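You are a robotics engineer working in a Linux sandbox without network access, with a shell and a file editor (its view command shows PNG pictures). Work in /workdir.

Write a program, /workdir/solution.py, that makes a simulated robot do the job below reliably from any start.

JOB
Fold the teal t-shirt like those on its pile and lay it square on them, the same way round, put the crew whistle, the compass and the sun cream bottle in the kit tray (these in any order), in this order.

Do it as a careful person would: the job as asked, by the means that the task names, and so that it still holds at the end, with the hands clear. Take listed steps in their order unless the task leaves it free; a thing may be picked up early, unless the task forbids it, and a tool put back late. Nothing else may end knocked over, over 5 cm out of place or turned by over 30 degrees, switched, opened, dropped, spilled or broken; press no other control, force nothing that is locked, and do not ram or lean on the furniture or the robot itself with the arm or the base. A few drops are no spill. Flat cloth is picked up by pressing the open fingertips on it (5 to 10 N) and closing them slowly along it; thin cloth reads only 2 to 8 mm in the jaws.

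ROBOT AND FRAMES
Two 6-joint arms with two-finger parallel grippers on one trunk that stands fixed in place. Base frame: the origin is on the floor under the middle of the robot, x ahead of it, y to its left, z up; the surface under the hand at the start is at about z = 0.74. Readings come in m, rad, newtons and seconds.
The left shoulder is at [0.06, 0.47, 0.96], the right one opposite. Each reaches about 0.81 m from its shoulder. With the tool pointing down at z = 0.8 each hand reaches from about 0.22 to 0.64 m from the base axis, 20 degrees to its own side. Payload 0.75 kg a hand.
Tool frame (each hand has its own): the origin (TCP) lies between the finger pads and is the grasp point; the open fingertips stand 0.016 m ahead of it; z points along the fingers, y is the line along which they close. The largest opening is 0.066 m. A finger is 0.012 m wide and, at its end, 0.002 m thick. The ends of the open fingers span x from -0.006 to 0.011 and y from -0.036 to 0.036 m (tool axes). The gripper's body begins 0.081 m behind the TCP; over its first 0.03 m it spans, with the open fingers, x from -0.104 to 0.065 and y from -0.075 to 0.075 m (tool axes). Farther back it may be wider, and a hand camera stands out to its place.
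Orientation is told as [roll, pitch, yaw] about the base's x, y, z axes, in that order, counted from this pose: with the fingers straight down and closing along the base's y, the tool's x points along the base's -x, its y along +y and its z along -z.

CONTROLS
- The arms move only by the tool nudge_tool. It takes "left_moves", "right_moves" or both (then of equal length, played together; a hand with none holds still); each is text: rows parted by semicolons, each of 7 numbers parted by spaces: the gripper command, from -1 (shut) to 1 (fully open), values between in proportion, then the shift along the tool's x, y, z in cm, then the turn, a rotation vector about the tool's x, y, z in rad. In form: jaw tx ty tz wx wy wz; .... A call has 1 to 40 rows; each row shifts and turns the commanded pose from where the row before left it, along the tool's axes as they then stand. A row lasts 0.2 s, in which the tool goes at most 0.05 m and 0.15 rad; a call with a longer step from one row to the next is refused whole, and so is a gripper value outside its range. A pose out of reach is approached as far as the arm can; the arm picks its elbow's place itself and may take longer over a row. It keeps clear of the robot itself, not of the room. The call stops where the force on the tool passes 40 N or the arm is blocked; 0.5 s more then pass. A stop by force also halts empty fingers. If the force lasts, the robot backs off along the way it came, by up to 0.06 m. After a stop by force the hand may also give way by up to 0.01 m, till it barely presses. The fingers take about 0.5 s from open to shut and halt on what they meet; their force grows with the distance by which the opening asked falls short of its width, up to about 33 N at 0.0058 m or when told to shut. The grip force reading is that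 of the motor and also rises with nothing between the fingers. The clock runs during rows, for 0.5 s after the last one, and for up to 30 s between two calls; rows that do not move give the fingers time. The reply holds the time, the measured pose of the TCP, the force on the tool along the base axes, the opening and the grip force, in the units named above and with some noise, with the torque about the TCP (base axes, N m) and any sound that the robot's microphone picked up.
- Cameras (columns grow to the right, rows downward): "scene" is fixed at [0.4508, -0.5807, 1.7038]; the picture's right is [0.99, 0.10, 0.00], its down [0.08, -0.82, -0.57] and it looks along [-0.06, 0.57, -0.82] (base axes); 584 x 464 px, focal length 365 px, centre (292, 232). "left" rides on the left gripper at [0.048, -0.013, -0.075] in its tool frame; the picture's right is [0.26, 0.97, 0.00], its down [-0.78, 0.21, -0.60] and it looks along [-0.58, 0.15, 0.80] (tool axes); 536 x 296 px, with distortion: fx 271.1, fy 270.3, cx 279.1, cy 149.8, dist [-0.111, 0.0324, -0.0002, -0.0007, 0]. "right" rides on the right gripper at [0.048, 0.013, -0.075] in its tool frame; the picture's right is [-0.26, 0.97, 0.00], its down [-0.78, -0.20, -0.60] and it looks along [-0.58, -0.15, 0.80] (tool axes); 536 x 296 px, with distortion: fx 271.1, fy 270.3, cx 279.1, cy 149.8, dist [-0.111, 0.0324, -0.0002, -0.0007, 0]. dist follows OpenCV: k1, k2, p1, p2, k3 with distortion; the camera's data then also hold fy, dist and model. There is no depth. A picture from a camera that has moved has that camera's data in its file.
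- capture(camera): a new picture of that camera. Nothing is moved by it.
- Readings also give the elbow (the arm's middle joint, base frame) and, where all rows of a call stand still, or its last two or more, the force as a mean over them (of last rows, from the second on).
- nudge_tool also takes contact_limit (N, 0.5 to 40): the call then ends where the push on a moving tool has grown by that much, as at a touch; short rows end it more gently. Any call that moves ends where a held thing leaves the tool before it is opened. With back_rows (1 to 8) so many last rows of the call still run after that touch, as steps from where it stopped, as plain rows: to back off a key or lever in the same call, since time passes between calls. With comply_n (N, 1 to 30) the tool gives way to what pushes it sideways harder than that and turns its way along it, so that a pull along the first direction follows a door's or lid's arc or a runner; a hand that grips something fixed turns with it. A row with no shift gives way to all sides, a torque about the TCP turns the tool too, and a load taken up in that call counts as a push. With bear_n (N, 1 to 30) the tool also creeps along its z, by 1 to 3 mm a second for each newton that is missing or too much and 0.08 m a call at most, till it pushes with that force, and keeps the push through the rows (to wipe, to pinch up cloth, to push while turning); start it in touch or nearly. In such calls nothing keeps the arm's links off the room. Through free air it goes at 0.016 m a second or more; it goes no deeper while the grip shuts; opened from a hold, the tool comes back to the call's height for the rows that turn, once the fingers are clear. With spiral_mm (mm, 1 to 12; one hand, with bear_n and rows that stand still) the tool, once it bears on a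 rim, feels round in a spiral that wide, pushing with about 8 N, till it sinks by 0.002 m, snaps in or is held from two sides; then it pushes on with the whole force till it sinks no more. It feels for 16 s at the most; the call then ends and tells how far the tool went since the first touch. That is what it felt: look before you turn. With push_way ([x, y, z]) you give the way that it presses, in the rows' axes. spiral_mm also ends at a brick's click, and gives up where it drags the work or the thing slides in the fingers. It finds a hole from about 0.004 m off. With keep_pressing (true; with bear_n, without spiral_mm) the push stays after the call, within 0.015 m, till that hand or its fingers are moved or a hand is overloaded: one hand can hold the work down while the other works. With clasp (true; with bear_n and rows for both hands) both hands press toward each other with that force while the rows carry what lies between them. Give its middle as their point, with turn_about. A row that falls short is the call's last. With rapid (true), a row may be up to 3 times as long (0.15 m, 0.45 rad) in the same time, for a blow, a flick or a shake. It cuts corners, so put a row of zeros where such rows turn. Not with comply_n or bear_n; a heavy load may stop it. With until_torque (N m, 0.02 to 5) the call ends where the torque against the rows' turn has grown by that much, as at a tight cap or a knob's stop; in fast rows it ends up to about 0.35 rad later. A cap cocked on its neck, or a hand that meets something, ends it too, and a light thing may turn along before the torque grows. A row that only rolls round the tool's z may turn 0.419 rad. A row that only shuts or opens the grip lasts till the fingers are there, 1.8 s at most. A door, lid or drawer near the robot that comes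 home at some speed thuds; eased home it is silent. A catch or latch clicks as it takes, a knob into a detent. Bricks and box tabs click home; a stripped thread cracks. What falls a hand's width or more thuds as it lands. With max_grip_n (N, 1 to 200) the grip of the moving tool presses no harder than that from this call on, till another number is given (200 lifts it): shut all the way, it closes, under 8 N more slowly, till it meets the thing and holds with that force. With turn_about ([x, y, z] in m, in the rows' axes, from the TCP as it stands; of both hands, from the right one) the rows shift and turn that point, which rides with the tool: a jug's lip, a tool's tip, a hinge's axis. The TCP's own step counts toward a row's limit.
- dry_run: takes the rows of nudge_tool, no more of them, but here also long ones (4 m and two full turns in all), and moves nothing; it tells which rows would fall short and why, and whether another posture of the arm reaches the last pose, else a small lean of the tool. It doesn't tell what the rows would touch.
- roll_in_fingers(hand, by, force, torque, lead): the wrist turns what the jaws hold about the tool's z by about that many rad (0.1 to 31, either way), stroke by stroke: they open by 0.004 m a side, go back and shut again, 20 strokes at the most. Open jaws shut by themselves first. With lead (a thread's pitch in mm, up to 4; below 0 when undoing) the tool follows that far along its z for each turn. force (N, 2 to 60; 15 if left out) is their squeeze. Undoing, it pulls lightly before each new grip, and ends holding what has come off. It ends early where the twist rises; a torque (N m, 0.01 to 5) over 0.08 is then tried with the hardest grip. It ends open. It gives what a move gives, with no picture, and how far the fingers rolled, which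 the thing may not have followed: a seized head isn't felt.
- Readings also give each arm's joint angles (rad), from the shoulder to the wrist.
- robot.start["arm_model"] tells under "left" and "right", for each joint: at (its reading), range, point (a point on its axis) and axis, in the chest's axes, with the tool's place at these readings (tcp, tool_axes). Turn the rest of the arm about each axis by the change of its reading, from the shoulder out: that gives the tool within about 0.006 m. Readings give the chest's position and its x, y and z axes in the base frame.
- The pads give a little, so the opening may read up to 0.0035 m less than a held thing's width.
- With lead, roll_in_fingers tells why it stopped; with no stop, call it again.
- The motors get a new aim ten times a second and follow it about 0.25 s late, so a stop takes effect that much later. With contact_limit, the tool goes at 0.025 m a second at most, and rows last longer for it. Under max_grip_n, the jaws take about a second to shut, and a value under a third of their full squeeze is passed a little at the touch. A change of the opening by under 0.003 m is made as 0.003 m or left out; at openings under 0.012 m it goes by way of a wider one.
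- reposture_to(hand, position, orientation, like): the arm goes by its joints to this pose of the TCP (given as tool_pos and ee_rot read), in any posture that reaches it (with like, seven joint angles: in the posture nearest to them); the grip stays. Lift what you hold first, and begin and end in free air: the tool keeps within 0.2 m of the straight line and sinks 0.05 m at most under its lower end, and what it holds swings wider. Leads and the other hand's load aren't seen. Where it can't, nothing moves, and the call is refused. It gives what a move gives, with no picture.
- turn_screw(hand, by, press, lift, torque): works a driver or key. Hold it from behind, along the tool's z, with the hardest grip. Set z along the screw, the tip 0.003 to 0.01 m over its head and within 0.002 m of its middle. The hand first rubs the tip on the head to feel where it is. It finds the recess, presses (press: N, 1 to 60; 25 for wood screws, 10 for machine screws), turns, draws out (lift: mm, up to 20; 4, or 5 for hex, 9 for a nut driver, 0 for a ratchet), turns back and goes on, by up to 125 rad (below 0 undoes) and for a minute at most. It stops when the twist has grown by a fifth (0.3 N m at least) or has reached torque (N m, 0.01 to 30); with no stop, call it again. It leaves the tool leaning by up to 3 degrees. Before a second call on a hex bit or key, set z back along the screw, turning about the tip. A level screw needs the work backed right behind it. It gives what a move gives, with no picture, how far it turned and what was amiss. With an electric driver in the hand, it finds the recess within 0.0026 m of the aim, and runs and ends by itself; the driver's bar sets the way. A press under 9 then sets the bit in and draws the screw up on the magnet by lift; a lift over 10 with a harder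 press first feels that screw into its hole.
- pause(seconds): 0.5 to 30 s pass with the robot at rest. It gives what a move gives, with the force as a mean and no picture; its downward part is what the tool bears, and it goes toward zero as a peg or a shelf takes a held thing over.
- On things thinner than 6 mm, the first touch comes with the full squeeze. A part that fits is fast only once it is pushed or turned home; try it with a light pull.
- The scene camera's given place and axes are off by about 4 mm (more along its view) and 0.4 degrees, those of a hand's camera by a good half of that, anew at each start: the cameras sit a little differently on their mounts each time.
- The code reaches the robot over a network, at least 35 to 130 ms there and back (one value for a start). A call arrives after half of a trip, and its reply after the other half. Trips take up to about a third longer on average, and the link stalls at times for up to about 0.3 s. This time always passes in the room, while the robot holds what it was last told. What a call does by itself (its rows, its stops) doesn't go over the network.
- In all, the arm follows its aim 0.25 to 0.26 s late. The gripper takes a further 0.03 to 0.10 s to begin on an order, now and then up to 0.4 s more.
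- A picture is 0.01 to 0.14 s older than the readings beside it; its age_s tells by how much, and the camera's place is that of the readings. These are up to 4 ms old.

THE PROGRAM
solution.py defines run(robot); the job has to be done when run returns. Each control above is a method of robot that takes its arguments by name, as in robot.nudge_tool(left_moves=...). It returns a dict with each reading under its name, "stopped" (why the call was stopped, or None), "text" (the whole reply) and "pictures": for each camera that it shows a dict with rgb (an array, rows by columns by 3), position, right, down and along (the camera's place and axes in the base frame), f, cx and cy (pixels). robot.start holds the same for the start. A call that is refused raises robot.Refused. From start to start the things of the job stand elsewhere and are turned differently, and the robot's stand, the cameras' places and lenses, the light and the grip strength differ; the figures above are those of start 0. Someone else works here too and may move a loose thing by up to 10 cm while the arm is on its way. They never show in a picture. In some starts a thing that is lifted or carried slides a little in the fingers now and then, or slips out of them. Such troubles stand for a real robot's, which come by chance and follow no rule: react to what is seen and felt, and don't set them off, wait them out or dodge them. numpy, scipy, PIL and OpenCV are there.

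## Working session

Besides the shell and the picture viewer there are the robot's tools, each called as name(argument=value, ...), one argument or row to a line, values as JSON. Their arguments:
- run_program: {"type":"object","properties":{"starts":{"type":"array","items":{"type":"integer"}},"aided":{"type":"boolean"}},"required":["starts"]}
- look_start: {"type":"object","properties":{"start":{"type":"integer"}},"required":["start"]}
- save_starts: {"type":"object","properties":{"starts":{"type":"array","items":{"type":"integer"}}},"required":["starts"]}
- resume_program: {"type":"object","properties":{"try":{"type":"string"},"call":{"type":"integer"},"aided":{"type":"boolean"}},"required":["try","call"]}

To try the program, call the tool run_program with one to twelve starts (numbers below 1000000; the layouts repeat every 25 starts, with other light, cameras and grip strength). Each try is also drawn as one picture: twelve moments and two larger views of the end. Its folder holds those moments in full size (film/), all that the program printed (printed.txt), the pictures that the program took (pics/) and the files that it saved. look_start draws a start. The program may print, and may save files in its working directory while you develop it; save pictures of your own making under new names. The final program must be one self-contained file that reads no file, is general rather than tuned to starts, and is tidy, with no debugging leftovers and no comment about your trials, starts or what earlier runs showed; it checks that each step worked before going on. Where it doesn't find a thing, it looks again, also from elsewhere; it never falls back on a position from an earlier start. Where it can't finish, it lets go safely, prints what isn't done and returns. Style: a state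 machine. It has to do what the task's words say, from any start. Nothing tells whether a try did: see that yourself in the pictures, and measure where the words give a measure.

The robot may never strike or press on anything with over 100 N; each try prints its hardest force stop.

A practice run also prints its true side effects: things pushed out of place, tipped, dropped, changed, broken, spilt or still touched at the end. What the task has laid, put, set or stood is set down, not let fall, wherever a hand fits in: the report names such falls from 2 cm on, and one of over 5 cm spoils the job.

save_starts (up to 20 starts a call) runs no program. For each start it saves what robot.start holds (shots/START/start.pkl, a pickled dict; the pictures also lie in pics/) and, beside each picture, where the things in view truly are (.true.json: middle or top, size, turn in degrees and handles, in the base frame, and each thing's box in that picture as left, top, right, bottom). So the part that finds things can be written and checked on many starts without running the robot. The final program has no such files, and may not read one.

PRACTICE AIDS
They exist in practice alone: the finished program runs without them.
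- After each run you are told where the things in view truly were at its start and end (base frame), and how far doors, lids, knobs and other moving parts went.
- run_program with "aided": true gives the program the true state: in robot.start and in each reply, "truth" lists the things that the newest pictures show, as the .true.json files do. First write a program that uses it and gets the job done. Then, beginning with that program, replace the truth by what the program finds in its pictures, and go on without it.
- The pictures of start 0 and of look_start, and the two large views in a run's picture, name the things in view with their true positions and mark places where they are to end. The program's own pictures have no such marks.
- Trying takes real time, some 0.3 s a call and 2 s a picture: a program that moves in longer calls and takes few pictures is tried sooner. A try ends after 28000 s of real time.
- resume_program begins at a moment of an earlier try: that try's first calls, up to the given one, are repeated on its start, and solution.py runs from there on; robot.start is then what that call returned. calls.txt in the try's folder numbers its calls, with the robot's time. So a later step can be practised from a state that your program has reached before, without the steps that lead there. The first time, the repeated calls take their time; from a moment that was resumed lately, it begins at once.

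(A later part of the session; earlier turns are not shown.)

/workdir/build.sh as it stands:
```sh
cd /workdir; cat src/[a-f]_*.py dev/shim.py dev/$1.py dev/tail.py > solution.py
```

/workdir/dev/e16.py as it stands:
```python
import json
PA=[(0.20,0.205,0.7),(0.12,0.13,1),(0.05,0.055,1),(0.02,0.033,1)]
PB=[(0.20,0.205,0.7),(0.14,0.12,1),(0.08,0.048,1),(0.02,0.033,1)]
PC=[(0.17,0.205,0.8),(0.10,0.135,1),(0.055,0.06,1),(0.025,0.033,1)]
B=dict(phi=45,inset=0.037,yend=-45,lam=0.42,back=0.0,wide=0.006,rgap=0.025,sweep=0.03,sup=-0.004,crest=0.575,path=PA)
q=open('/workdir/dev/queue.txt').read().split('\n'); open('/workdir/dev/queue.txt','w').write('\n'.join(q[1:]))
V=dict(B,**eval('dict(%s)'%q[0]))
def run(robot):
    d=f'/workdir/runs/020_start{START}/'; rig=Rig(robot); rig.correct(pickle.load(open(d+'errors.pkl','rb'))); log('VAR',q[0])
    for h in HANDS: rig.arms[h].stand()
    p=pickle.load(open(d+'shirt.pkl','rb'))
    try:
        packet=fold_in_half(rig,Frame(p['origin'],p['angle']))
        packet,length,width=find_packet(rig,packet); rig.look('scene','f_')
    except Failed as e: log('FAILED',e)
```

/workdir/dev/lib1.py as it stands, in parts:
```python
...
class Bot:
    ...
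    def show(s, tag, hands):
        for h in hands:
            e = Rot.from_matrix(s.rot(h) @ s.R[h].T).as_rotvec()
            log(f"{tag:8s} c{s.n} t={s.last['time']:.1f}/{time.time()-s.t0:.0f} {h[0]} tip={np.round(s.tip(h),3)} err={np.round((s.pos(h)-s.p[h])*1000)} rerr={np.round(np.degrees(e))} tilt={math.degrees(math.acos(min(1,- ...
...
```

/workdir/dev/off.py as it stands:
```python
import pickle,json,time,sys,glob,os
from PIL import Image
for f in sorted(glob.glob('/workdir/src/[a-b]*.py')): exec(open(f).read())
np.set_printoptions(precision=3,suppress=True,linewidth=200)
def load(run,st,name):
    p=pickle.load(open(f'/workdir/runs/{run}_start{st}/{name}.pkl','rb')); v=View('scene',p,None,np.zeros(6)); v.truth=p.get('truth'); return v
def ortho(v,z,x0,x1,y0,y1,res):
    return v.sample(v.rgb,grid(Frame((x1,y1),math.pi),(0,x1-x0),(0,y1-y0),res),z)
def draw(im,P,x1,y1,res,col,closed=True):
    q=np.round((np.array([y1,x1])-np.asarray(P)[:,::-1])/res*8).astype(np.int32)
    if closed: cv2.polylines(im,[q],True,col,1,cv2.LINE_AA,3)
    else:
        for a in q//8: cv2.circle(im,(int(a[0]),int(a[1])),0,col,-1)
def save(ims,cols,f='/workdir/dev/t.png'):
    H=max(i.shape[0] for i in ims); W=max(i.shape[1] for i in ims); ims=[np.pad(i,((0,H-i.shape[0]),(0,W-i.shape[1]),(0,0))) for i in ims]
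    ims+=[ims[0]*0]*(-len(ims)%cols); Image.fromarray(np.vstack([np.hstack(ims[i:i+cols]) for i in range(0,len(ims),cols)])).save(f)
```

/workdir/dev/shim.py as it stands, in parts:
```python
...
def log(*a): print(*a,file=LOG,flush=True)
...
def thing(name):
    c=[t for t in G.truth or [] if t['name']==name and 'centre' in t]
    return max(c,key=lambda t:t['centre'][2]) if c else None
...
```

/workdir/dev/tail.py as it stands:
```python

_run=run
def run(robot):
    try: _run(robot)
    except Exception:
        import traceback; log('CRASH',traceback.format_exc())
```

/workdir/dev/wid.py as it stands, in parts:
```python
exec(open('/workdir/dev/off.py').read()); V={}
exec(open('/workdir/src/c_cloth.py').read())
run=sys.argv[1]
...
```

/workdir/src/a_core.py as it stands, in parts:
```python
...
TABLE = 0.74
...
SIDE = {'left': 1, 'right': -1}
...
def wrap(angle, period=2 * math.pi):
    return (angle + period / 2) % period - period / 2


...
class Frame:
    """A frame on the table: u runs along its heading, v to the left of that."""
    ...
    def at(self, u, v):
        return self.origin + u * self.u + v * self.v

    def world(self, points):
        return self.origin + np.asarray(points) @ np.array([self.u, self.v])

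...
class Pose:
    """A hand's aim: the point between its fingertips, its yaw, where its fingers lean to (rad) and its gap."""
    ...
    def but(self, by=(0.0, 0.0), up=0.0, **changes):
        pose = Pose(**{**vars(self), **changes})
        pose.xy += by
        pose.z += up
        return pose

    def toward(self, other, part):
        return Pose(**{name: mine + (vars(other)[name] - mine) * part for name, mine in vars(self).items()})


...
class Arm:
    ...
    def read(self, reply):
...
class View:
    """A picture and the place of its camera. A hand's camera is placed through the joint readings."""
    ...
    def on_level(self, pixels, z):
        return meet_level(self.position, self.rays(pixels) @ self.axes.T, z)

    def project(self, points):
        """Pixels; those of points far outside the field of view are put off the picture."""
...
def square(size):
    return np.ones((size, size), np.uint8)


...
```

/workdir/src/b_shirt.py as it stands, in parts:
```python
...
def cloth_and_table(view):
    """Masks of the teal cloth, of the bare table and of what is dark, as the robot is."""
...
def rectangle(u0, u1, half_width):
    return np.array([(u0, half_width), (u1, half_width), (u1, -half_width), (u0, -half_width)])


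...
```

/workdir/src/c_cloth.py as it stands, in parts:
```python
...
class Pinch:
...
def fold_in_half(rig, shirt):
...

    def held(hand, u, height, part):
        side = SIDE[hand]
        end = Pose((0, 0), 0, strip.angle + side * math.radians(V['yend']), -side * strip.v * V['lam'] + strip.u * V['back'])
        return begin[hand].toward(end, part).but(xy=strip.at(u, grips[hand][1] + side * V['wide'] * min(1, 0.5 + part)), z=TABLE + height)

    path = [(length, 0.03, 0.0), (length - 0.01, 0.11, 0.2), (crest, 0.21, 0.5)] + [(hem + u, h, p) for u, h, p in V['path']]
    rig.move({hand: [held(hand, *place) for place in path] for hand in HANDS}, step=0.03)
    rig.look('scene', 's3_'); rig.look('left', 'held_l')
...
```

resume_program(
  try="020_start12",
  call=44,
  aided=true,
)

```text
start 12: the program ran to its end; ended at 93 s after 17 calls; force stops 0; side effects: none; picture: runs/023_start12/film.png
truly, at the start (base frame, m): teal t-shirt middle [0.461, 0.05, 0.742], its own corners (two of the hem, then the upper outer ends) [[0.229, -0.117, 0.742], [0.23, 0.216, 0.742], [0.576, 0.302, 0.743], [0.576, -0.203, 0.743]], the middle of its top edge [0.664, 0.05, 0.742], 100% lying open; crew whistle middle [0.47, 0.489, 0.75], turned 68.0 degrees; kit tray top [0.333, 0.372, 0.744], turned -15.0 degrees; compass middle [0.325, 0.584, 0.749], turned -53.0 degrees; sun cream bottle middle [0.564, -0.266, 0.783], turned -154.0 degrees; kit tray middle [0.333, 0.372, 0.757], turned -15.0 degrees; folded teal t-shirt middle [0.345, -0.293, 0.771], turned -90.0 degrees; folded teal t-shirt middle [0.344, -0.291, 0.75], turned -93.0 degrees
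truly, at the end (base frame, m): teal t-shirt middle [0.354, 0.041, 0.754], its own corners (two of the hem, then the upper outer ends) [[0.263, 0.011, 0.754], [0.271, 0.069, 0.755], [0.315, 0.019, 0.746], [0.332, 0.08, 0.758]], the middle of its top edge [0.328, 0.063, 0.771], 25% lying open; crew whistle middle [0.47, 0.489, 0.75], turned 68.0 degrees; compass middle [0.325, 0.584, 0.749], turned -53.0 degrees; sun cream bottle middle [0.564, -0.266, 0.783], turned -154.0 degrees; kit tray middle [0.333, 0.372, 0.757], turned -15.0 degrees; folded teal t-shirt middle [0.345, -0.293, 0.771], turned -90.0 degrees
```

resume_program(
  try="020_start12",
  call=44,
  aided=true,
)

```text
start 12: the program ran to its end; ended at 95 s after 19 calls; force stops 0; side effects: none; picture: runs/024_start12/film.png
truly, at the start (base frame, m): teal t-shirt middle [0.461, 0.05, 0.742], its own corners (two of the hem, then the upper outer ends) [[0.229, -0.117, 0.742], [0.23, 0.216, 0.742], [0.576, 0.302, 0.743], [0.576, -0.203, 0.743]], the middle of its top edge [0.664, 0.05, 0.742], 100% lying open; crew whistle middle [0.47, 0.489, 0.75], turned 68.0 degrees; kit tray top [0.333, 0.372, 0.744], turned -15.0 degrees; compass middle [0.325, 0.584, 0.749], turned -53.0 degrees; sun cream bottle middle [0.564, -0.266, 0.783], turned -154.0 degrees; kit tray middle [0.333, 0.372, 0.757], turned -15.0 degrees; folded teal t-shirt middle [0.345, -0.293, 0.771], turned -90.0 degrees; folded teal t-shirt middle [0.344, -0.291, 0.75], turned -93.0 degrees
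truly, at the end (base frame, m): teal t-shirt middle [0.366, 0.04, 0.754], its own corners (two of the hem, then the upper outer ends) [[0.285, 0.0, 0.75], [0.294, 0.06, 0.755], [0.325, 0.058, 0.755], [0.345, 0.074, 0.758]], the middle of its top edge [0.316, 0.06, 0.773], 25% lying open; crew whistle middle [0.47, 0.489, 0.75], turned 68.0 degrees; compass middle [0.325, 0.584, 0.749], turned -53.0 degrees; sun cream bottle middle [0.564, -0.266, 0.783], turned -154.0 degrees; kit tray middle [0.333, 0.372, 0.757], turned -15.0 degrees; folded teal t-shirt middle [0.345, -0.293, 0.771], turned -90.0 degrees
```

resume_program(
  try="020_start12",
  call=44,
  aided=true,
)

```text
start 12: the program ran to its end; ended at 94 s after 18 calls; force stops 0; side effects: none; picture: runs/025_start12/film.png
truly, at the start (base frame, m): teal t-shirt middle [0.461, 0.05, 0.742], its own corners (two of the hem, then the upper outer ends) [[0.229, -0.117, 0.742], [0.23, 0.216, 0.742], [0.576, 0.302, 0.743], [0.576, -0.203, 0.743]], the middle of its top edge [0.664, 0.05, 0.742], 100% lying open; crew whistle middle [0.47, 0.489, 0.75], turned 68.0 degrees; kit tray top [0.333, 0.372, 0.744], turned -15.0 degrees; compass middle [0.325, 0.584, 0.749], turned -53.0 degrees; sun cream bottle middle [0.564, -0.266, 0.783], turned -154.0 degrees; kit tray middle [0.333, 0.372, 0.757], turned -15.0 degrees; folded teal t-shirt middle [0.345, -0.293, 0.771], turned -90.0 degrees; folded teal t-shirt middle [0.344, -0.291, 0.75], turned -93.0 degrees
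truly, at the end (base frame, m): teal t-shirt middle [0.381, 0.037, 0.753], its own corners (two of the hem, then the upper outer ends) [[0.286, 0.001, 0.75], [0.289, 0.061, 0.755], [0.367, 0.067, 0.747], [0.378, 0.023, 0.746]], the middle of its top edge [0.271, 0.058, 0.749], 28% lying open; crew whistle middle [0.47, 0.489, 0.75], turned 68.0 degrees; compass middle [0.325, 0.584, 0.749], turned -53.0 degrees; sun cream bottle middle [0.564, -0.266, 0.783], turned -154.0 degrees; kit tray middle [0.333, 0.372, 0.757], turned -15.0 degrees
```

```bash
cd /workdir; cat > dev/hf.sh <<'E'
# hf.sh run/start,...   half-fold summary
cd /workdir; N=200 python dev/show.py 0 $1 6 s3_0:0.36:0.05:0.16:-0.78 held_l0 look_down_r1:c:0.16:0.755
for x in $(echo $1 | tr ',' ' '); do f=runs/${x%/*}_start${x#*/}/log.txt; echo "$x $(grep VAR $f | cut -c5-) $(grep PINCH $f | cut -c12- | tr -d "'\n") $(grep ' packet' $f | sed 's/.*\] \(.*\) \[.*\] \[/\1 [/') $(grep 'CRASH\|FAILED\|!' $f | head -2)"; done
E
bash dev/hf.sh 022/12,023/12,024/12,025/12; grep "corner\|top\|fold_in" runs/022_start12/log.txt | cut -c1-120
```

```text
022/12 path=PA {l: 0.0035, r: 0.0055} -0.105 [0.001 0.094 0.095 0.192] 
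023/12 path=PB {l: 0.0051, r: 0.0059} -0.105 [0.001 0.094 0.093 0.196] 
024/12 path=PC {l: 0.0027, r: 0.0055} -0.071 [0.001 0.095 0.095 0.191] 
025/12 path=PA,yend=-75 {l: 0.0035, r: 0.0035} -0.05 [0.001 0.115 0.092 0.212] 
   top [0.4255 0.0036] -0.0020133322102341214 [0.116 0.308]
   corner [0.433  0.0794] [0.4068 0.0533]
   corner [ 0.4196 -0.0912] [ 0.3934 -0.065 ]
fold_in_ha c11 t=84/382 l [0.314 0.101 0.775] e=[-0. -4.  2.] tilt=24 F=[ 1. -1.  3.] gap=0.0035 
fold_in_ha c11 t=84/382 r [ 0.317 -0.021  0.775] e=[2. 1. 2.] tilt=25 F=[ 2.  4. -0.] gap=0.0035 
fold_in_ha c15 t=90/411 l [0.339 0.349 0.953] e=[-1.  1.  3.] tilt=1 F=[ 1. -1. -3.] gap=0.0406 
fold_in_ha c15 t=90/411 r [ 0.341 -0.247  0.949] e=[ 1.  4. -1.] tilt=1 F=[-1.  0. -5.] gap=0.0398 
```

View /workdir/dev/t.png

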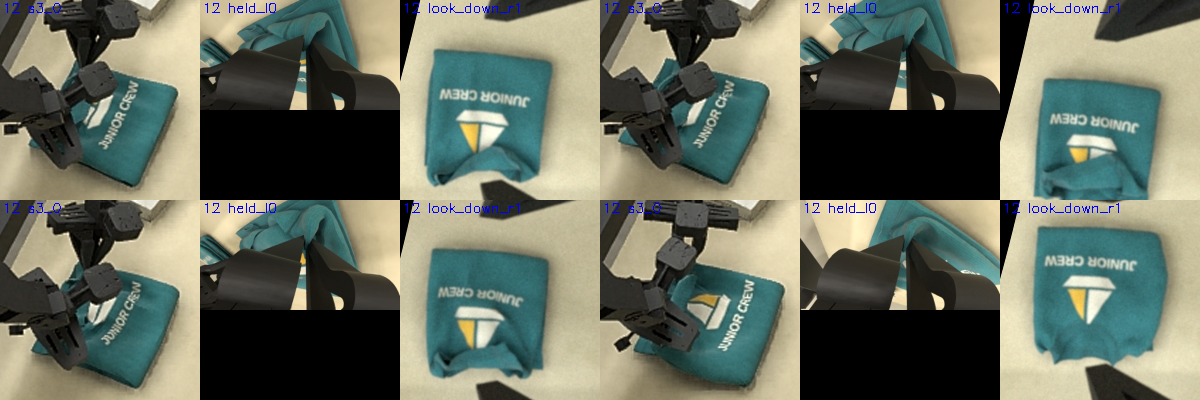

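```bash
cd /workdir && python - <<'E'
s=open('src/c_cloth.py').read()
s=s.replace('''    def held(hand, u, height, part):
        side = SIDE[hand]
        end = Pose((0, 0), 0, strip.angle + side * math.radians(V['yend']), -side * strip.v * V['lam'] + strip.u * V['back'])
        return begin[hand].toward(end, part).but(xy=strip.at(u, grips[hand][1] + side * V['wide'] * min(1, 0.5 + part)), z=TABLE + height)

    path = [(length, 0.03, 0.0), (length - 0.01, 0.11, 0.2), (crest, 0.21, 0.5)] + [(hem + u, h, p) for u, h, p in V['path']]
''','''    def held(hand, u, height, part, twist):
        side = SIDE[hand]
        end = Pose((0, 0), 0, 0, -side * strip.v * V['lam'] + strip.u * V['back'])
        return begin[hand].toward(end, part).but(xy=strip.at(u, grips[hand][1] + side * V['wide'] * min(1, 0.5 + part)), z=TABLE + height,
                                                 yaw=begin[hand].yaw - side * math.radians(twist))

    path = [(length, 0.03, 0.0, 0), (length - 0.01, 0.11, 0.2, 0), (crest, 0.21, 0.5, 0)]
    path += [(hem + u, h, min(1, 0.75 + 0.25 * i), t) for i, ((u, h), t) in enumerate(zip(V['path'], V['tw']))]
''')
open('src/c_cloth.py','w').write(s)
s=open('dev/e16.py').read()
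import re
s=re.sub(r'PA=.*?B=dict','PA=[(0.20,0.205),(0.12,0.135),(0.06,0.068),(0.02,0.035)]\nB=dict',s,1,flags=re.S)
s=re.sub(r'PB=.*\nPC=.*\n','',s)
open('dev/e16.py','w').write(s)
E
sed -n 1,5p dev/e16.py; bash build.sh e16
printf 'tw=(0,0,5,60)\ntw=(0,0,10,90)\ntw=(0,0,5,40)\ntw=(0,10,45,90),lam=0.7\n' > dev/queue.txt
```

```text
import json
PA=[(0.20,0.205),(0.12,0.135),(0.06,0.068),(0.02,0.035)]
B=dict(phi=45,inset=0.037,yend=-45,lam=0.42,back=0.0,wide=0.006,rgap=0.025,sweep=0.03,sup=-0.004,crest=0.575,path=PA)
q=open('/workdir/dev/queue.txt').read().split('\n'); open('/workdir/dev/queue.txt','w').write('\n'.join(q[1:]))
V=dict(B,**eval('dict(%s)'%q[0]))<stdin>:20: DeprecationWarning: 'count' is passed as positional argument
```

resume_program(
  try="020_start12",
  call=44,
  aided=true,
)

```text
start 12: the program ran to its end; ended at 95 s after 18 calls; force stops 0; side effects: none; picture: runs/026_start12/film.png
truly, at the start (base frame, m): teal t-shirt middle [0.461, 0.05, 0.742], its own corners (two of the hem, then the upper outer ends) [[0.229, -0.117, 0.742], [0.23, 0.216, 0.742], [0.576, 0.302, 0.743], [0.576, -0.203, 0.743]], the middle of its top edge [0.664, 0.05, 0.742], 100% lying open; crew whistle middle [0.47, 0.489, 0.75], turned 68.0 degrees; kit tray top [0.333, 0.372, 0.744], turned -15.0 degrees; compass middle [0.325, 0.584, 0.749], turned -53.0 degrees; sun cream bottle middle [0.564, -0.266, 0.783], turned -154.0 degrees; kit tray middle [0.333, 0.372, 0.757], turned -15.0 degrees; folded teal t-shirt middle [0.345, -0.293, 0.771], turned -90.0 degrees; folded teal t-shirt middle [0.344, -0.291, 0.75], turned -93.0 degrees
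truly, at the end (base frame, m): teal t-shirt middle [0.374, 0.04, 0.753], its own corners (two of the hem, then the upper outer ends) [[0.286, 0.005, 0.752], [0.294, 0.063, 0.754], [0.33, 0.023, 0.746], [0.351, 0.076, 0.76]], the middle of its top edge [0.26, 0.054, 0.742], 28% lying open; crew whistle middle [0.47, 0.489, 0.75], turned 68.0 degrees; compass middle [0.325, 0.584, 0.749], turned -53.0 degrees; sun cream bottle middle [0.564, -0.266, 0.783], turned -154.0 degrees; kit tray middle [0.333, 0.372, 0.757], turned -15.0 degrees; folded teal t-shirt middle [0.345, -0.293, 0.771], turned -90.0 degrees
```

resume_program(
  try="020_start12",
  call=44,
  aided=true,
)

```text
start 12: the program ran to its end; ended at 97 s after 18 calls; force stops 0; side effects: none; picture: runs/027_start12/film.png
truly, at the start (base frame, m): teal t-shirt middle [0.461, 0.05, 0.742], its own corners (two of the hem, then the upper outer ends) [[0.229, -0.117, 0.742], [0.23, 0.216, 0.742], [0.576, 0.302, 0.743], [0.576, -0.203, 0.743]], the middle of its top edge [0.664, 0.05, 0.742], 100% lying open; crew whistle middle [0.47, 0.489, 0.75], turned 68.0 degrees; kit tray top [0.333, 0.372, 0.744], turned -15.0 degrees; compass middle [0.325, 0.584, 0.749], turned -53.0 degrees; sun cream bottle middle [0.564, -0.266, 0.783], turned -154.0 degrees; kit tray middle [0.333, 0.372, 0.757], turned -15.0 degrees; folded teal t-shirt middle [0.345, -0.293, 0.771], turned -90.0 degrees; folded teal t-shirt middle [0.344, -0.291, 0.75], turned -93.0 degrees
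truly, at the end (base frame, m): teal t-shirt middle [0.377, 0.037, 0.753], its own corners (two of the hem, then the upper outer ends) [[0.28, 0.003, 0.753], [0.289, 0.062, 0.756], [0.334, 0.019, 0.745], [0.361, 0.073, 0.761]], the middle of its top edge [0.272, 0.047, 0.75], 27% lying open; crew whistle middle [0.47, 0.489, 0.75], turned 68.0 degrees; compass middle [0.325, 0.584, 0.749], turned -53.0 degrees; sun cream bottle middle [0.564, -0.266, 0.783], turned -154.0 degrees; kit tray middle [0.333, 0.372, 0.757], turned -15.0 degrees; folded teal t-shirt middle [0.345, -0.293, 0.771], turned -90.0 degrees
```

resume_program(
  try="020_start12",
  call=44,
  aided=true,
)

```text
start 12: the program ran to its end; ended at 95 s after 19 calls; force stops 0; side effects: none; picture: runs/028_start12/film.png
truly, at the start (base frame, m): teal t-shirt middle [0.461, 0.05, 0.742], its own corners (two of the hem, then the upper outer ends) [[0.229, -0.117, 0.742], [0.23, 0.216, 0.742], [0.576, 0.302, 0.743], [0.576, -0.203, 0.743]], the middle of its top edge [0.664, 0.05, 0.742], 100% lying open; crew whistle middle [0.47, 0.489, 0.75], turned 68.0 degrees; kit tray top [0.333, 0.372, 0.744], turned -15.0 degrees; compass middle [0.325, 0.584, 0.749], turned -53.0 degrees; sun cream bottle middle [0.564, -0.266, 0.783], turned -154.0 degrees; kit tray middle [0.333, 0.372, 0.757], turned -15.0 degrees; folded teal t-shirt middle [0.345, -0.293, 0.771], turned -90.0 degrees; folded teal t-shirt middle [0.344, -0.291, 0.75], turned -93.0 degrees
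truly, at the end (base frame, m): teal t-shirt middle [0.371, 0.038, 0.753], its own corners (two of the hem, then the upper outer ends) [[0.28, 0.002, 0.751], [0.289, 0.061, 0.755], [0.341, 0.063, 0.755], [0.351, 0.076, 0.759]], the middle of its top edge [0.26, 0.056, 0.742], 27% lying open; crew whistle middle [0.47, 0.489, 0.75], turned 68.0 degrees; compass middle [0.325, 0.584, 0.749], turned -53.0 degrees; sun cream bottle middle [0.564, -0.266, 0.783], turned -154.0 degrees; kit tray middle [0.333, 0.372, 0.757], turned -15.0 degrees; folded teal t-shirt middle [0.345, -0.293, 0.771], turned -90.0 degrees
```

resume_program(
  try="020_start12",
  call=44,
  aided=true,
)

```text
start 12: the program ran to its end; ended at 96 s after 18 calls; force stops 0; side effects: none; picture: runs/029_start12/film.png
truly, at the start (base frame, m): teal t-shirt middle [0.461, 0.05, 0.742], its own corners (two of the hem, then the upper outer ends) [[0.229, -0.117, 0.742], [0.23, 0.216, 0.742], [0.576, 0.302, 0.743], [0.576, -0.203, 0.743]], the middle of its top edge [0.664, 0.05, 0.742], 100% lying open; crew whistle middle [0.47, 0.489, 0.75], turned 68.0 degrees; kit tray top [0.333, 0.372, 0.744], turned -15.0 degrees; compass middle [0.325, 0.584, 0.749], turned -53.0 degrees; sun cream bottle middle [0.564, -0.266, 0.783], turned -154.0 degrees; kit tray middle [0.333, 0.372, 0.757], turned -15.0 degrees; folded teal t-shirt middle [0.345, -0.293, 0.771], turned -90.0 degrees; folded teal t-shirt middle [0.344, -0.291, 0.75], turned -93.0 degrees
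truly, at the end (base frame, m): teal t-shirt middle [0.384, 0.044, 0.753], its own corners (two of the hem, then the upper outer ends) [[0.274, 0.009, 0.751], [0.281, 0.07, 0.755], [0.353, 0.032, 0.746], [0.373, 0.08, 0.761]], the middle of its top edge [0.285, 0.047, 0.747], 28% lying open; crew whistle middle [0.47, 0.489, 0.75], turned 68.0 degrees; compass middle [0.325, 0.584, 0.749], turned -53.0 degrees; sun cream bottle middle [0.564, -0.266, 0.783], turned -154.0 degrees; kit tray middle [0.333, 0.372, 0.757], turned -15.0 degrees; folded teal t-shirt middle [0.345, -0.293, 0.771], turned -90.0 degrees
```

```bash
cd /workdir; bash dev/hf.sh 026/12,027/12,028/12,029/12
```

```text
026/12 tw=(0,0,5,60) {l: 0.0035, r: 0.0059} -0.061 [0.001 0.094 0.095 0.219] 
027/12 tw=(0,0,10,90) {l: 0.0051, r: 0.0035} -0.076 [0.001 0.097 0.093 0.209] 
028/12 tw=(0,0,5,40) {l: 0.0031, r: 0.0059} -0.068 [0.001 0.094 0.094 0.216] 
029/12 tw=(0,10,45,90),lam=0.7 {l: 0.0031, r: 0.0031} -0.045 [0.001 0.094 0.096 0.215] 
```

View /workdir/dev/t.png

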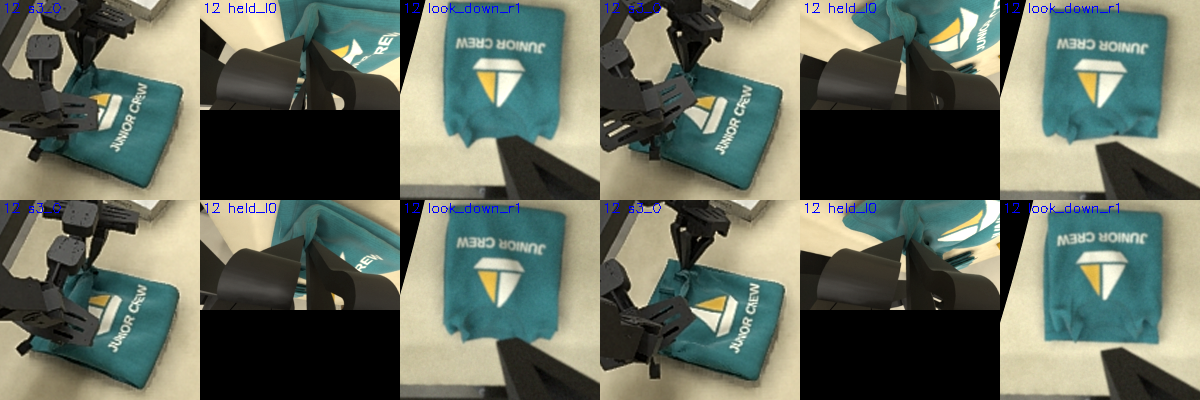

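```bash
cd /workdir && cat > dev/items.py <<'E'
exec(open('/workdir/dev/off.py').read())
ims=[]
for s in range(int(sys.argv[1]),int(sys.argv[2])):
    st=pickle.load(open(f'shots/{s}/start.pkl','rb'))
    for cam,n in (('left','crew whistle'),('left','compass'),('left','kit tray'),('scene','crew whistle'),('scene','compass'),('scene','sun cream bottle')):
        T=[t for t in json.load(open(f'shots/{s}/pics/000_{cam}.true.json'))['things'] if t['name']==n and 'box' in t]
        if not T: ims.append(np.zeros((110,110,3),np.uint8)); continue
        l,t,r,b=T[0]['box']; w=max(r-l,b-t)*0.7+4; k=55/w
        ims.append(cv2.warpAffine(np.asarray(st['pictures'][cam]['rgb']),np.array([[k,0,55-k*(l+r)/2],[0,k,55-k*(t+b)/2]]),(110,110),flags=cv2.INTER_CUBIC))
save(ims,12)
E
python dev/items.py 0 16
```

```text
(no output)
```

View /workdir/dev/t.png

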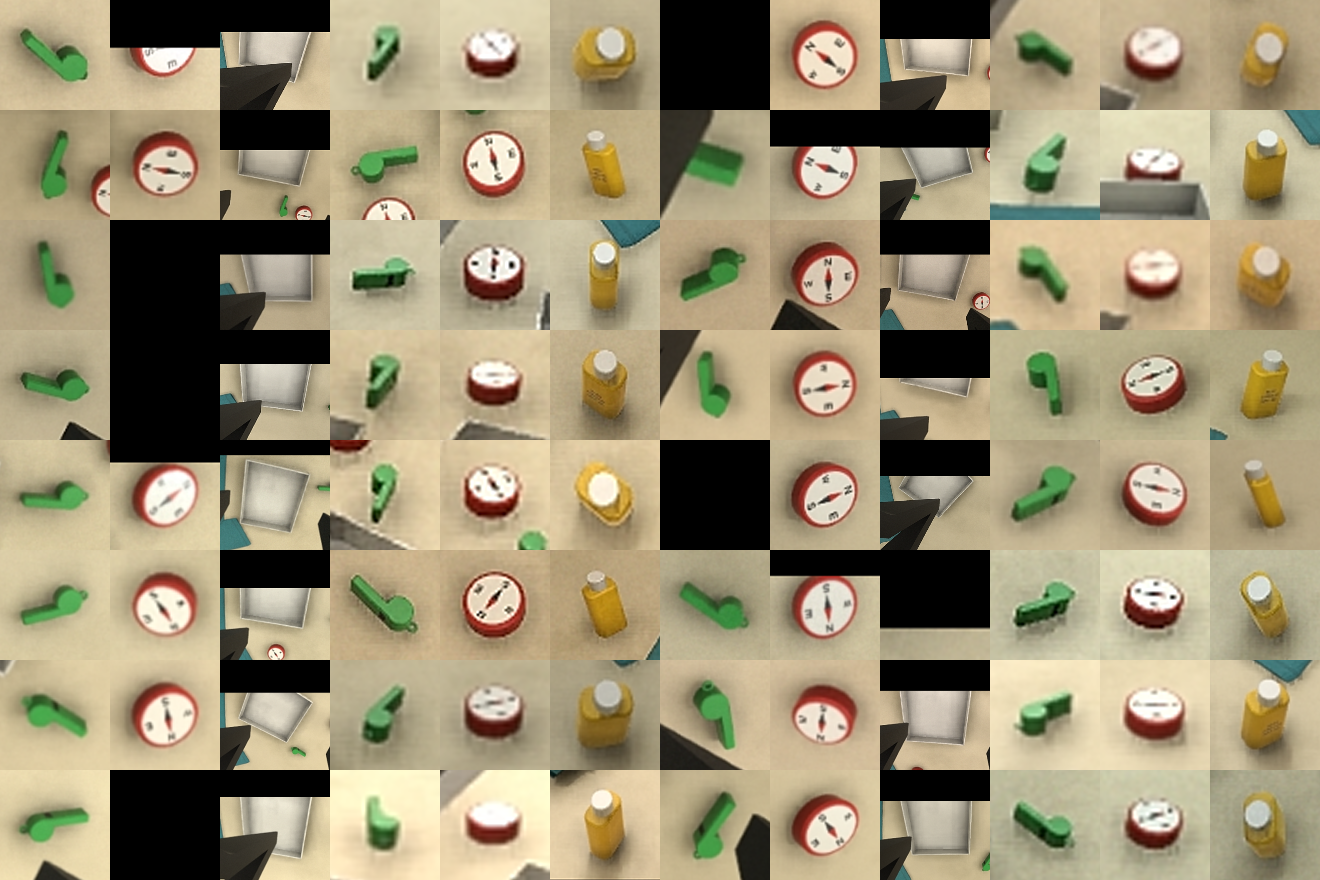

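```bash
cd /workdir && cat > dev/col.py <<'E'
exec(open('/workdir/dev/off.py').read())
R={}
for s in range(40):
    st=pickle.load(open(f'shots/{s}/start.pkl','rb'))
    for cam in ('left','right','scene'):
        rgb=np.asarray(st['pictures'][cam]['rgb']); hsv=cv2.cvtColor(rgb,cv2.COLOR_RGB2HSV_FULL).astype(float); h=hsv[...,0]*360/256; S=hsv[...,1]/255; Vv=hsv[...,2]
        for t in json.load(open(f'shots/{s}/pics/000_{cam}.true.json'))['things']:
            if 'box' not in t or 'shirt' in t['name']: continue
            l,tp,r,b=t['box']; sl=np.s_[max(tp,0):b,max(l,0):r]; hh,ss,vv=h[sl],S[sl],Vv[sl]
            if t['name']=='crew whistle': m=(hh>80)&(hh<165)&(ss>0.35)&(vv>40)
            elif t['name']=='compass': m=((hh<20)|(hh>340))&(ss>0.45)&(vv>40)
            elif t['name']=='kit tray': m=(ss<np.percentile(ss[vv>90],40))&(vv>90) if (vv>90).sum()>50 else vv<0
            else: m=(hh>25)&(hh<65)&(ss>0.55)
            if m.sum()>15:
                ring=np.zeros(h.shape,bool); ring[max(tp-8,0):b+8,max(l-8,0):r+8]=1; ring[sl]=0; ring&=(Vv>90)&(h<80)
                R.setdefault((t['name'],cam=='scene'),[]).append([np.median(wrap(hh[m],360) if t['name']=='compass' else hh[m]),np.median(ss[m]),np.median(vv[m]),np.median(h[ring]),np.median(S[ring]),np.median(Vv[ring])])
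for k,v in sorted(R.items()): v=np.array(v); print(k,len(v),'min',np.nanmin(v,0).round(2),'max',np.nanmax(v,0).round(2))
v=np.array(R['kit tray',False]+R['kit tray',True]); print('tray sat diff',np.sort(v[:,4]-v[:,1])[[0,1,2,5,-1]])
E
python dev/col.py 2>&1 | grep -v Warn; cat shots/3/pics/000_left.true.json | head -c 900
```

```text
('compass', False) 29 min [  7.03   0.61 108.    36.56   0.22 154.  ] max [ 11.25   0.74 177.    45.     0.31 222.  ]
('compass', True) 40 min [  7.03   0.57  64.    35.16   0.17 176.  ] max [ 14.06   0.86 164.    54.84   0.34 251.  ]
('crew whistle', False) 34 min [110.39   0.45  68.    36.56   0.2  156.  ] max [120.94   0.59 174.    49.22   0.32 221.  ]
('crew whistle', True) 40 min [ 98.44   0.38  62.    36.56   0.18 166.  ] max [120.94   0.63 171.    56.25   0.33 254.  ]
('kit tray', False) 61 min [ 33.75   0.05  99.    36.56   0.16 112.  ] max [ 70.31   0.33 241.    60.47   0.34 224.  ]
('kit tray', True) 40 min [ 32.34   0.04 172.    35.16   0.17 159.  ] max [ 95.62   0.18 234.    54.84   0.33 247.  ]
('sun cream bottle', False) 28 min [ 39.38   0.64  55.5   37.97   0.15 107.5 ] max [ 47.81   0.85 196.    60.47   0.34 213.5 ]
('sun cream bottle', True) 40 min [ 37.97   0.64 125.    35.16   0.18 143.  ] max [ 45.     0.86 200.    53.44   0.35 213.  ]
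tray sat diff [-0.008  0.     0.004  0.016  0.169]
{"time_s": 0.0, "things": [{"name": "teal t-shirt", "centre": [0.461, 0.05, 0.742], "corners": [[0.229, -0.117, 0.742], [0.576, -0.203, 0.743], [0.576, 0.302, 0.743], [0.23, 0.216, 0.742]], "top_z": 0.748, "own_corners": [[0.229, -0.117, 0.742], [0.23, 0.216, 0.742], [0.576, 0.302, 0.743], [0.576, -0.203, 0.743]], "lies_open": 1.0, "neck": [0.664, 0.05, 0.742], "box": [-3, -10, 177, 141]}, {"name": "crew whistle", "centre": [0.507, 0.326, 0.75], "size": [0.056, 0.023, 0.02], "yaw": 82.0, "tilt": 0, "foot_top_z": [0.74, 0.76], "box": [184, 102, 204, 116]}, {"name": "kit tray", "top": [0.343, 0.382, 0.744], "size": [0.14, 0.16], "yaw": -59.0}, {"name": "compass", "centre": [0.321, 0.531, 0.749], "size": [0.048, 0.048, 0.019], "yaw": 176.0, "tilt": 0, "foot_top_z": [0.74, 0.759], "box": [344, -11, 389, 35]}, {"name": "sun cream bottle", "centre": [0.547, -0.288, 0.783], "size": [0.042, 0.02
```

```bash
cd /workdir && python - <<'E'
exec(open('/workdir/dev/off.py').read())
ims=[load('021',s,n).rgb for s,n in ((1,'look_down_r0'),(10,'look_down_r0'),(20,'look_down_r0'),(19,'look_down_r0'))]
ims+=[cv2.resize(load('021',s,'s6_0').rgb,(372,296),interpolation=cv2.INTER_AREA) for s in (1,10)]
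save([np.hstack([ims[0],ims[1],ims[4]]),np.hstack([ims[2],ims[3],ims[5]])],1)
E
```

```text
(no output)
```

View /workdir/dev/t.png

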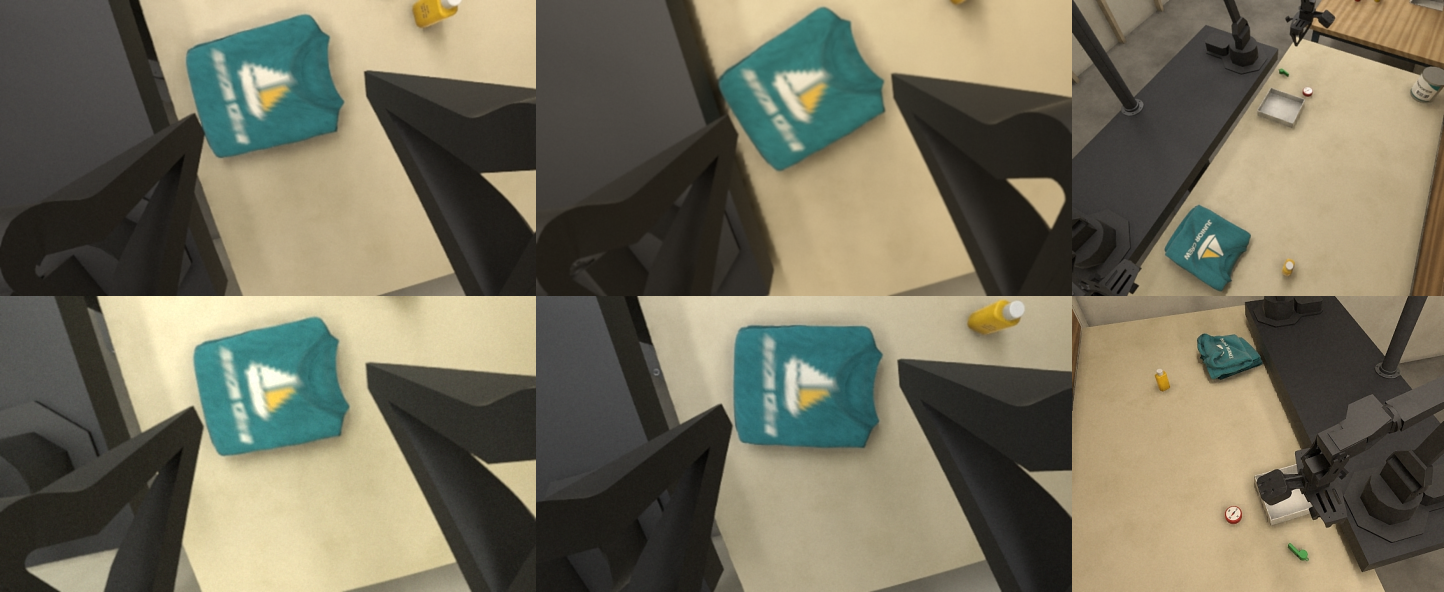

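```bash
cd /workdir && cat > src/e_things.py <<'E'


# ---------------------------------------------------------------- seeing the kit

def oval(half_u, half_v, rounding):
    """A rectangle with rounded corners."""
    angles = np.linspace(0, 2 * math.pi, 20, endpoint=False) + math.pi / 20
    ring = np.c_[np.cos(angles), np.sin(angles)]
    return rounding * ring + np.sign(ring) * (half_u - rounding, half_v - rounding)


class Shape:
    """One way for a thing to rest, as upright prisms round the place where it is gripped; the jaws close along v."""

    def __init__(self, outlines, height, width, grip_height=0.003, period=math.pi):
        self.outlines, self.height, self.width, self.grip_height, self.period = outlines, height, width, grip_height, period

    def silhouette(self, view, frame, corner, size):
        image = np.zeros(size[::-1], np.uint8)
        for outline in self.outlines:
            points = [np.c_[frame.world(outline), np.full(len(outline), z)] for z in (TABLE, TABLE + self.height)]
            pixels = np.round(16 * (view.project(np.vstack(points)) - corner)).astype(np.int32)
            cv2.fillConvexPoly(image, cv2.convexHull(pixels), 1, shift=4)
        return image > 0


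class Thing:
    """A rigid thing, known by its hue (degrees; None for grey), its least saturation and its shapes."""

    def __init__(self, name, hue, saturation, shapes):
        self.name, self.hue, self.saturation, self.shapes = name, hue, saturation, shapes


MOUTHPIECE = rectangle(0.0, 0.039, 0.004)
WHISTLE = Thing('whistle', (85, 150), 0.3, [Shape([oval(0.0115, 0.0115, 0.0115), MOUTHPIECE + (0, side * 0.0075)], 0.019, 0.023,
                                                  period=2 * math.pi) for side in (1, -1)])
COMPASS = Thing('compass', (-20, 21), 0.45, [Shape([oval(0.024, 0.024, 0.024)], 0.018, 0.048, period=0.0)])
BOTTLE = Thing('sun cream bottle', (33, 58), 0.55, [Shape([oval(0.021, 0.014, 0.011)], 0.068, 0.028, grip_height=0.035),
                                                    Shape([oval(0.035, 0.021, 0.005)], 0.026, 0.042)])
TRAY = Thing('kit tray', None, 0.0, [Shape([rectangle(-0.085, 0.085, 0.075)], 0.035, 0.15)])
KIT = (COMPASS, WHISTLE, BOTTLE)


class Sighting:
    """Where a thing is, how it rests, how well that fits the picture and how much of it was in view."""

    def __init__(self, frame, shape, fit, in_view):
        self.frame, self.shape, self.fit, self.in_view = frame, shape, fit, in_view

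    @property
    def footprint(self):
        return cv2.convexHull(self.frame.world(np.vstack(self.shape.outlines)).astype(np.float32))

    def distance(self, xy):
        return -cv2.pointPolygonTest(self.footprint, tuple(map(float, xy)), True)


def over_table(xy):
    return (xy[..., 0] > 0.185) & (xy[..., 0] < 0.8) & (np.abs(xy[..., 1]) < 0.76)


def colour_masks(view, thing):
    """Masks of the thing's colour over the table, and of the robot, which may hide some of it."""
    hue, saturation, value = cv2.cvtColor(cv2.GaussianBlur(view.rgb, (0, 0), 0.7).astype(np.float32), cv2.COLOR_RGB2HSV).transpose(2, 0, 1)
    pixels = np.dstack(np.meshgrid(*map(np.arange, hue.shape[::-1])))
    inside = over_table(view.on_level(pixels, TABLE + 0.02)).reshape(hue.shape)
    table = inside & (value > 100) & (hue > 25) & (hue < 70) & (saturation > 0.14) & (saturation < 0.45)
    table_saturation, table_value = (np.median(saturation[table]), np.median(value[table])) if table.any() else (0.25, 180)
    robot = (value < 0.42 * table_value) & (saturation < 0.42)
    if thing.hue is None:
        mask = (saturation < 0.68 * table_saturation) & (value > 0.45 * table_value)
    else:
        mask = ((hue - thing.hue[0]) % 360 < thing.hue[1] - thing.hue[0]) & (saturation > thing.saturation) & (value > 0.2 * table_value)
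    mask = cv2.morphologyEx((mask & inside & ~robot).astype(np.uint8), cv2.MORPH_OPEN, square(3 if thing.hue is None else 1))
    return cv2.morphologyEx(mask, cv2.MORPH_CLOSE, square(3)), cv2.dilate(cv2.erode(robot.astype(np.uint8), square(4)), square(7))


def fit_blob(view, thing, rim, robot):
    """The place and shape of the thing whose silhouette covers a blob best."""
    left, top, width, height = cv2.boundingRect(rim)
    margin = max(width, height) // 2 + 4
    corner, size = np.array([left, top]) - margin, (width + 2 * margin, height + 2 * margin)
    visible = cv2.warpAffine(1 - robot, np.c_[np.eye(2), -corner], size) > 0
    blob = (cv2.fillPoly(np.zeros(size[::-1], np.uint8), [rim - corner], 1) > 0) & visible
    best = None

    def middle(mask, shape):
        return view.on_level(np.argwhere(mask).mean(0)[::-1] + corner, TABLE + shape.height / 2)[0]

    for shape in thing.shapes if blob.any() else []:
        aim = middle(blob, shape)
        for angle in np.arange(0, shape.period + 1e-3, math.radians(5)):
            frame = Frame(aim, angle)
            for _ in range(3):
                drawn = shape.silhouette(view, frame, corner, size) & visible
                frame = Frame(frame.origin + aim - middle(drawn, shape), angle) if drawn.any() else frame
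            drawn = shape.silhouette(view, frame, corner, size)
            fit = (drawn & blob).sum() / (drawn & visible | blob).sum()
            if best is None or fit > best.fit:
                best = Sighting(frame, shape, fit, (drawn & visible).sum() / max(1, drawn.sum()))
    return best


def find_thing(view, thing):
    """The best sighting of a thing in a picture, or None."""
    mask, robot = colour_masks(view, thing)
    cloth, sightings = cloth_and_table(view)[0], []
    footprint = sum(cv2.contourArea(outline.astype(np.float32)) for outline in thing.shapes[0].outlines)
    for rim in cv2.findContours(mask, cv2.RETR_EXTERNAL, cv2.CHAIN_APPROX_NONE)[0]:
        rim = rim if len(thing.shapes[0].outlines) > 1 else cv2.convexHull(rim)
        if not 0.3 < cv2.contourArea(view.on_level(rim, TABLE + 0.02).astype(np.float32)) / footprint < 8:
            continue
        around = cv2.polylines(np.zeros_like(mask), [rim], True, 1, 9) > mask
        if cloth[around].mean() < 0.4:
            sightings.append(fit_blob(view, thing, rim, robot))
    return max((seen for seen in sightings if seen and seen.fit > 0.55), key=lambda seen: seen.fit * seen.in_view, default=None)
E
cat > dev/tf.py <<'E'
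exec(open('/workdir/dev/off.py').read()); exec(open('/workdir/src/e_things.py').read())
N={'whistle':'crew whistle'}; R={}; bad=[]
for s in range(int(sys.argv[1]),int(sys.argv[2])):
    st=pickle.load(open(f'shots/{s}/start.pkl','rb')); A={}
    for cam in ('left','right','scene'):
        for t in json.load(open(f'shots/{s}/pics/000_{cam}.true.json'))['things']:
            if 'centre' in t: A[t['name']]=t
    for cam in ('left','right','scene'):
        v=View('scene',st['pictures'][cam],None,np.zeros(6)); T={t['name']:t for t in json.load(open(f'shots/{s}/pics/000_{cam}.true.json'))['things'] if 'centre' in t}
        for th in KIT+(TRAY,):
            t0=time.time(); f=find_thing(v,th); n=N.get(th.name,th.name); t=A.get(n)
            if f is None:
                if n in T: R.setdefault((n,cam=='scene'),[]).append(None); bad.append((s,cam[0],n[:4],'miss'))
                continue
            d=np.linalg.norm(f.frame.origin-t['centre'][:2]); a=math.degrees(wrap(f.frame.angle-math.radians(t['yaw']+90*(th is TRAY)),math.pi))
            R.setdefault((n,cam=='scene'),[]).append((d,abs(a),f.fit,f.in_view,time.time()-t0))
            if d>0.06 or (th is BOTTLE and f.shape is th.shapes[1]): bad.append((s,cam[0],n[:4],round(d,2),round(f.fit,2),round(f.in_view,2)))
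for k,v in sorted(R.items()):
    g=np.array([x for x in v if x]); print(k,len(g),'/',len(v),'median',np.median(g,0),'d,a max',g.max(0)[:2],'fit min',g[:,2].min().round(2))
print(' '.join(':'.join(map(str,b)) for b in bad))
E
python dev/tf.py 0 40
```

```text
('compass', False) 25 / 80 median [ 0.009 39.     0.856  1.     0.027] d,a max [ 0.036 84.   ] fit min 0.59
('compass', True) 7 / 40 median [ 0.004 39.     0.823  1.     0.045] d,a max [ 0.017 84.   ] fit min 0.66
('crew whistle', False) 33 / 80 median [0.016 4.    0.837 1.    0.123] d,a max [ 0.044 27.   ] fit min 0.63
('crew whistle', True) 36 / 40 median [0.018 4.    0.723 1.    0.134] d,a max [ 0.054 27.   ] fit min 0.57
('kit tray', False) 33 / 80 median [0.015 3.    0.934 0.524 0.063] d,a max [0.069 9.   ] fit min 0.76
('kit tray', True) 34 / 40 median [0.014 4.    0.78  1.    0.062] d,a max [ 0.047 89.   ] fit min 0.57
('sun cream bottle', False) 22 / 80 median [ 0.031 27.     0.893  0.453  0.061] d,a max [ 0.097 87.   ] fit min 0.67
('sun cream bottle', True) 37 / 40 median [0.006 7.    0.846 1.    0.083] d,a max [ 0.037 89.   ] fit min 0.55
0:l:comp:miss 0:l:sun :miss 0:r:comp:miss 0:r:crew:miss 0:r:sun :miss 0:r:kit :miss 0:s:comp:miss 0:s:crew:miss 1:l:crew:miss 1:l:sun :miss 1:r:comp:miss 1:r:crew:miss 1:r:sun :0.09:0.96:0.49 1:r:kit :miss 1:s:comp:miss 1:s:sun :miss 2:l:sun :miss 2:r:comp:miss 2:r:crew:miss 2:r:kit :miss 3:l:sun :miss 3:r:comp:miss 3:r:crew:miss 3:r:sun :miss 3:r:kit :miss 3:s:comp:miss 4:l:comp:miss 4:l:sun :miss 4:r:comp:miss 4:r:crew:miss 4:r:sun :miss 4:r:kit :miss 4:s:comp:miss 5:l:sun :miss 5:r:comp:miss 5:r:crew:miss 5:r:kit :miss 5:s:comp:miss 6:l:comp:miss 6:l:sun :miss 6:r:comp:miss 6:r:crew:miss 6:r:sun :miss 6:r:kit :miss 6:s:comp:miss 6:s:kit :miss 7:l:sun :miss 7:l:kit :miss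 7:r:comp:miss 7:r:crew:miss 7:r:sun :miss 7:r:kit :miss 7:s:sun :0.02:0.89:1.0 8:l:sun :miss 8:r:comp:miss 8:r:crew:miss 8:r:sun :miss 8:r:kit :miss 8:s:comp:miss 9:l:crew:miss 9:l:sun :miss 9:r:comp:miss 9:r:crew:miss 9:r:kit :miss 10:l:sun :miss 10:r:comp:miss 10:r:crew:miss 10:r:kit :miss 11:l:sun :miss 11:l:kit :miss 11:r:comp:miss 11:r:crew:miss 11:r:sun :0.09:0.76:0.24 11:r:kit :miss 11:s:comp:miss 12:l:sun :miss 12:r:comp:miss 12:r:crew:miss 12:r:sun :miss 12:r:kit :miss 12:s:comp:miss 13:l:sun :miss 13:r:comp:miss 13:r:crew:miss 13:r:sun :miss 13:r:kit :miss 13:s:comp:miss 13:s:crew:miss 14:l:comp:miss 14:l:sun :miss 14:r:comp:miss 14:r:crew:miss 14:r:kit :miss 14:s:comp:miss 14:s:crew:miss 14:s:kit :miss 15:l:sun :miss 15:r:comp:miss 15:r:crew:miss 15:r:sun :miss 15:r:kit :miss 15:s:comp:miss 16:l:sun :miss 16:r:comp:miss 16:r:crew:miss 16:r:kit :miss 16:s:comp:miss 17:l:comp:miss 17:l:sun :miss 17:r:comp:miss 17:r:crew:miss 17:r:kit :miss 17:s:comp:miss 17:s:kit :miss 18:l:comp:miss 18:l:crew:miss 18:l:sun :miss 18:l:kit :miss 18:r:comp:miss 18:r:crew:miss 18:r:sun :0.02:0.72:0.28 18:r:kit :miss 18:s:comp:miss 19:l:sun :miss 19:r:comp:miss 19:r:crew:miss 19:r:sun :0.07:0.67:1.0 19:r:kit :miss 19:s:comp:miss 20:l:crew:miss 20:l:sun :miss 20:r:comp:miss 20:r:crew:miss 20:r:kit :miss 20:s:comp:miss 20:s:sun :0.0:0.9:1.0 21:l:comp:miss 21:l:sun :miss 21:r:comp:miss 21:r:crew:miss 21:r:kit :miss 21:s:comp:miss 21:s:crew:miss 21:s:kit :miss 22:l:comp:miss 22:l:sun :miss 22:r:comp:miss 22:r:crew:miss 22:r:sun :0.07:0.83:0.42 22:r:kit :miss 22:s:comp:miss 23:l:comp:miss 23:l:sun :miss 23:r:comp:miss 23:r:crew:miss 23:r:sun :miss 23:r:kit :miss 23:s:comp:miss 23:s:sun :miss 24:l:crew:miss 24:l:sun :miss 24:r:comp:miss 24:r:crew:miss 24:r:kit :miss 24:s:comp:miss 24:s:sun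 :miss 25:l:sun :miss 25:r:comp:miss 25:r:crew:miss 25:r:sun :miss 25:r:kit :miss 25:s:comp:miss 26:l:crew:miss 26:l:sun :miss 26:l:kit :0.07:0.91:0.42 26:r:comp:miss 26:r:crew:miss 26:r:sun :0.1:0.96:0.57 26:r:kit :miss 26:s:comp:miss 27:l:sun :miss 27:r:comp:miss 27:r:crew:miss 27:r:sun :miss 27:r:kit :miss 28:l:sun :miss 28:r:comp:miss 28:r:crew:miss 28:r:kit :miss 28:s:comp:miss 29:l:comp:miss 29:l:sun :miss 29:r:comp:miss 29:r:crew:miss 29:r:kit :miss 29:s:comp:miss 30:l:sun :miss 30:r:comp:miss 30:r:sun :miss 30:r:kit :miss 30:s:comp:miss 30:s:kit :miss 31:l:comp:miss 31:l:sun :miss 31:r:comp:miss 31:r:crew:miss 31:r:sun :miss 31:r:kit :miss 31:s:comp:miss 32:l:sun :miss 32:l:kit :miss 32:r:comp:miss 32:r:crew:miss 32:r:sun :0.05:0.77:0.28 32:r:kit :miss 32:s:comp:miss 32:s:kit :miss 33:l:comp:miss 33:l:crew:miss 33:l:sun :miss 33:r:comp:miss 33:r:crew:miss 33:r:sun :miss 33:r:kit :miss 33:s:comp:miss 34:l:sun :miss 34:r:comp:miss 34:r:crew:miss 34:r:kit :miss 34:s:comp:miss 35:l:crew:miss 35:l:sun :miss 35:l:kit :miss 35:r:comp:miss 35:r:crew:miss 35:r:kit :miss 36:l:sun :miss 36:l:kit :miss 36:r:comp:miss 36:r:crew:miss 36:r:sun :miss 36:r:kit :miss 36:s:comp:miss 37:l:comp:miss 37:l:sun :miss 37:l:kit :miss 37:r:comp:miss 37:r:crew:miss 37:r:sun :miss 37:r:kit :miss 37:s:comp:miss 37:s:sun :0.02:0.93:0.92 38:l:comp:miss 38:l:sun :miss 38:r:comp:miss 38:r:crew:miss 38:r:sun :miss 38:r:kit :miss 39:l:comp:miss 39:l:sun :miss 39:r:comp:miss 39:r:crew:miss 39:r:sun :0.06:0.94:0.73 39:r:kit :miss 39:s:comp:miss
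```

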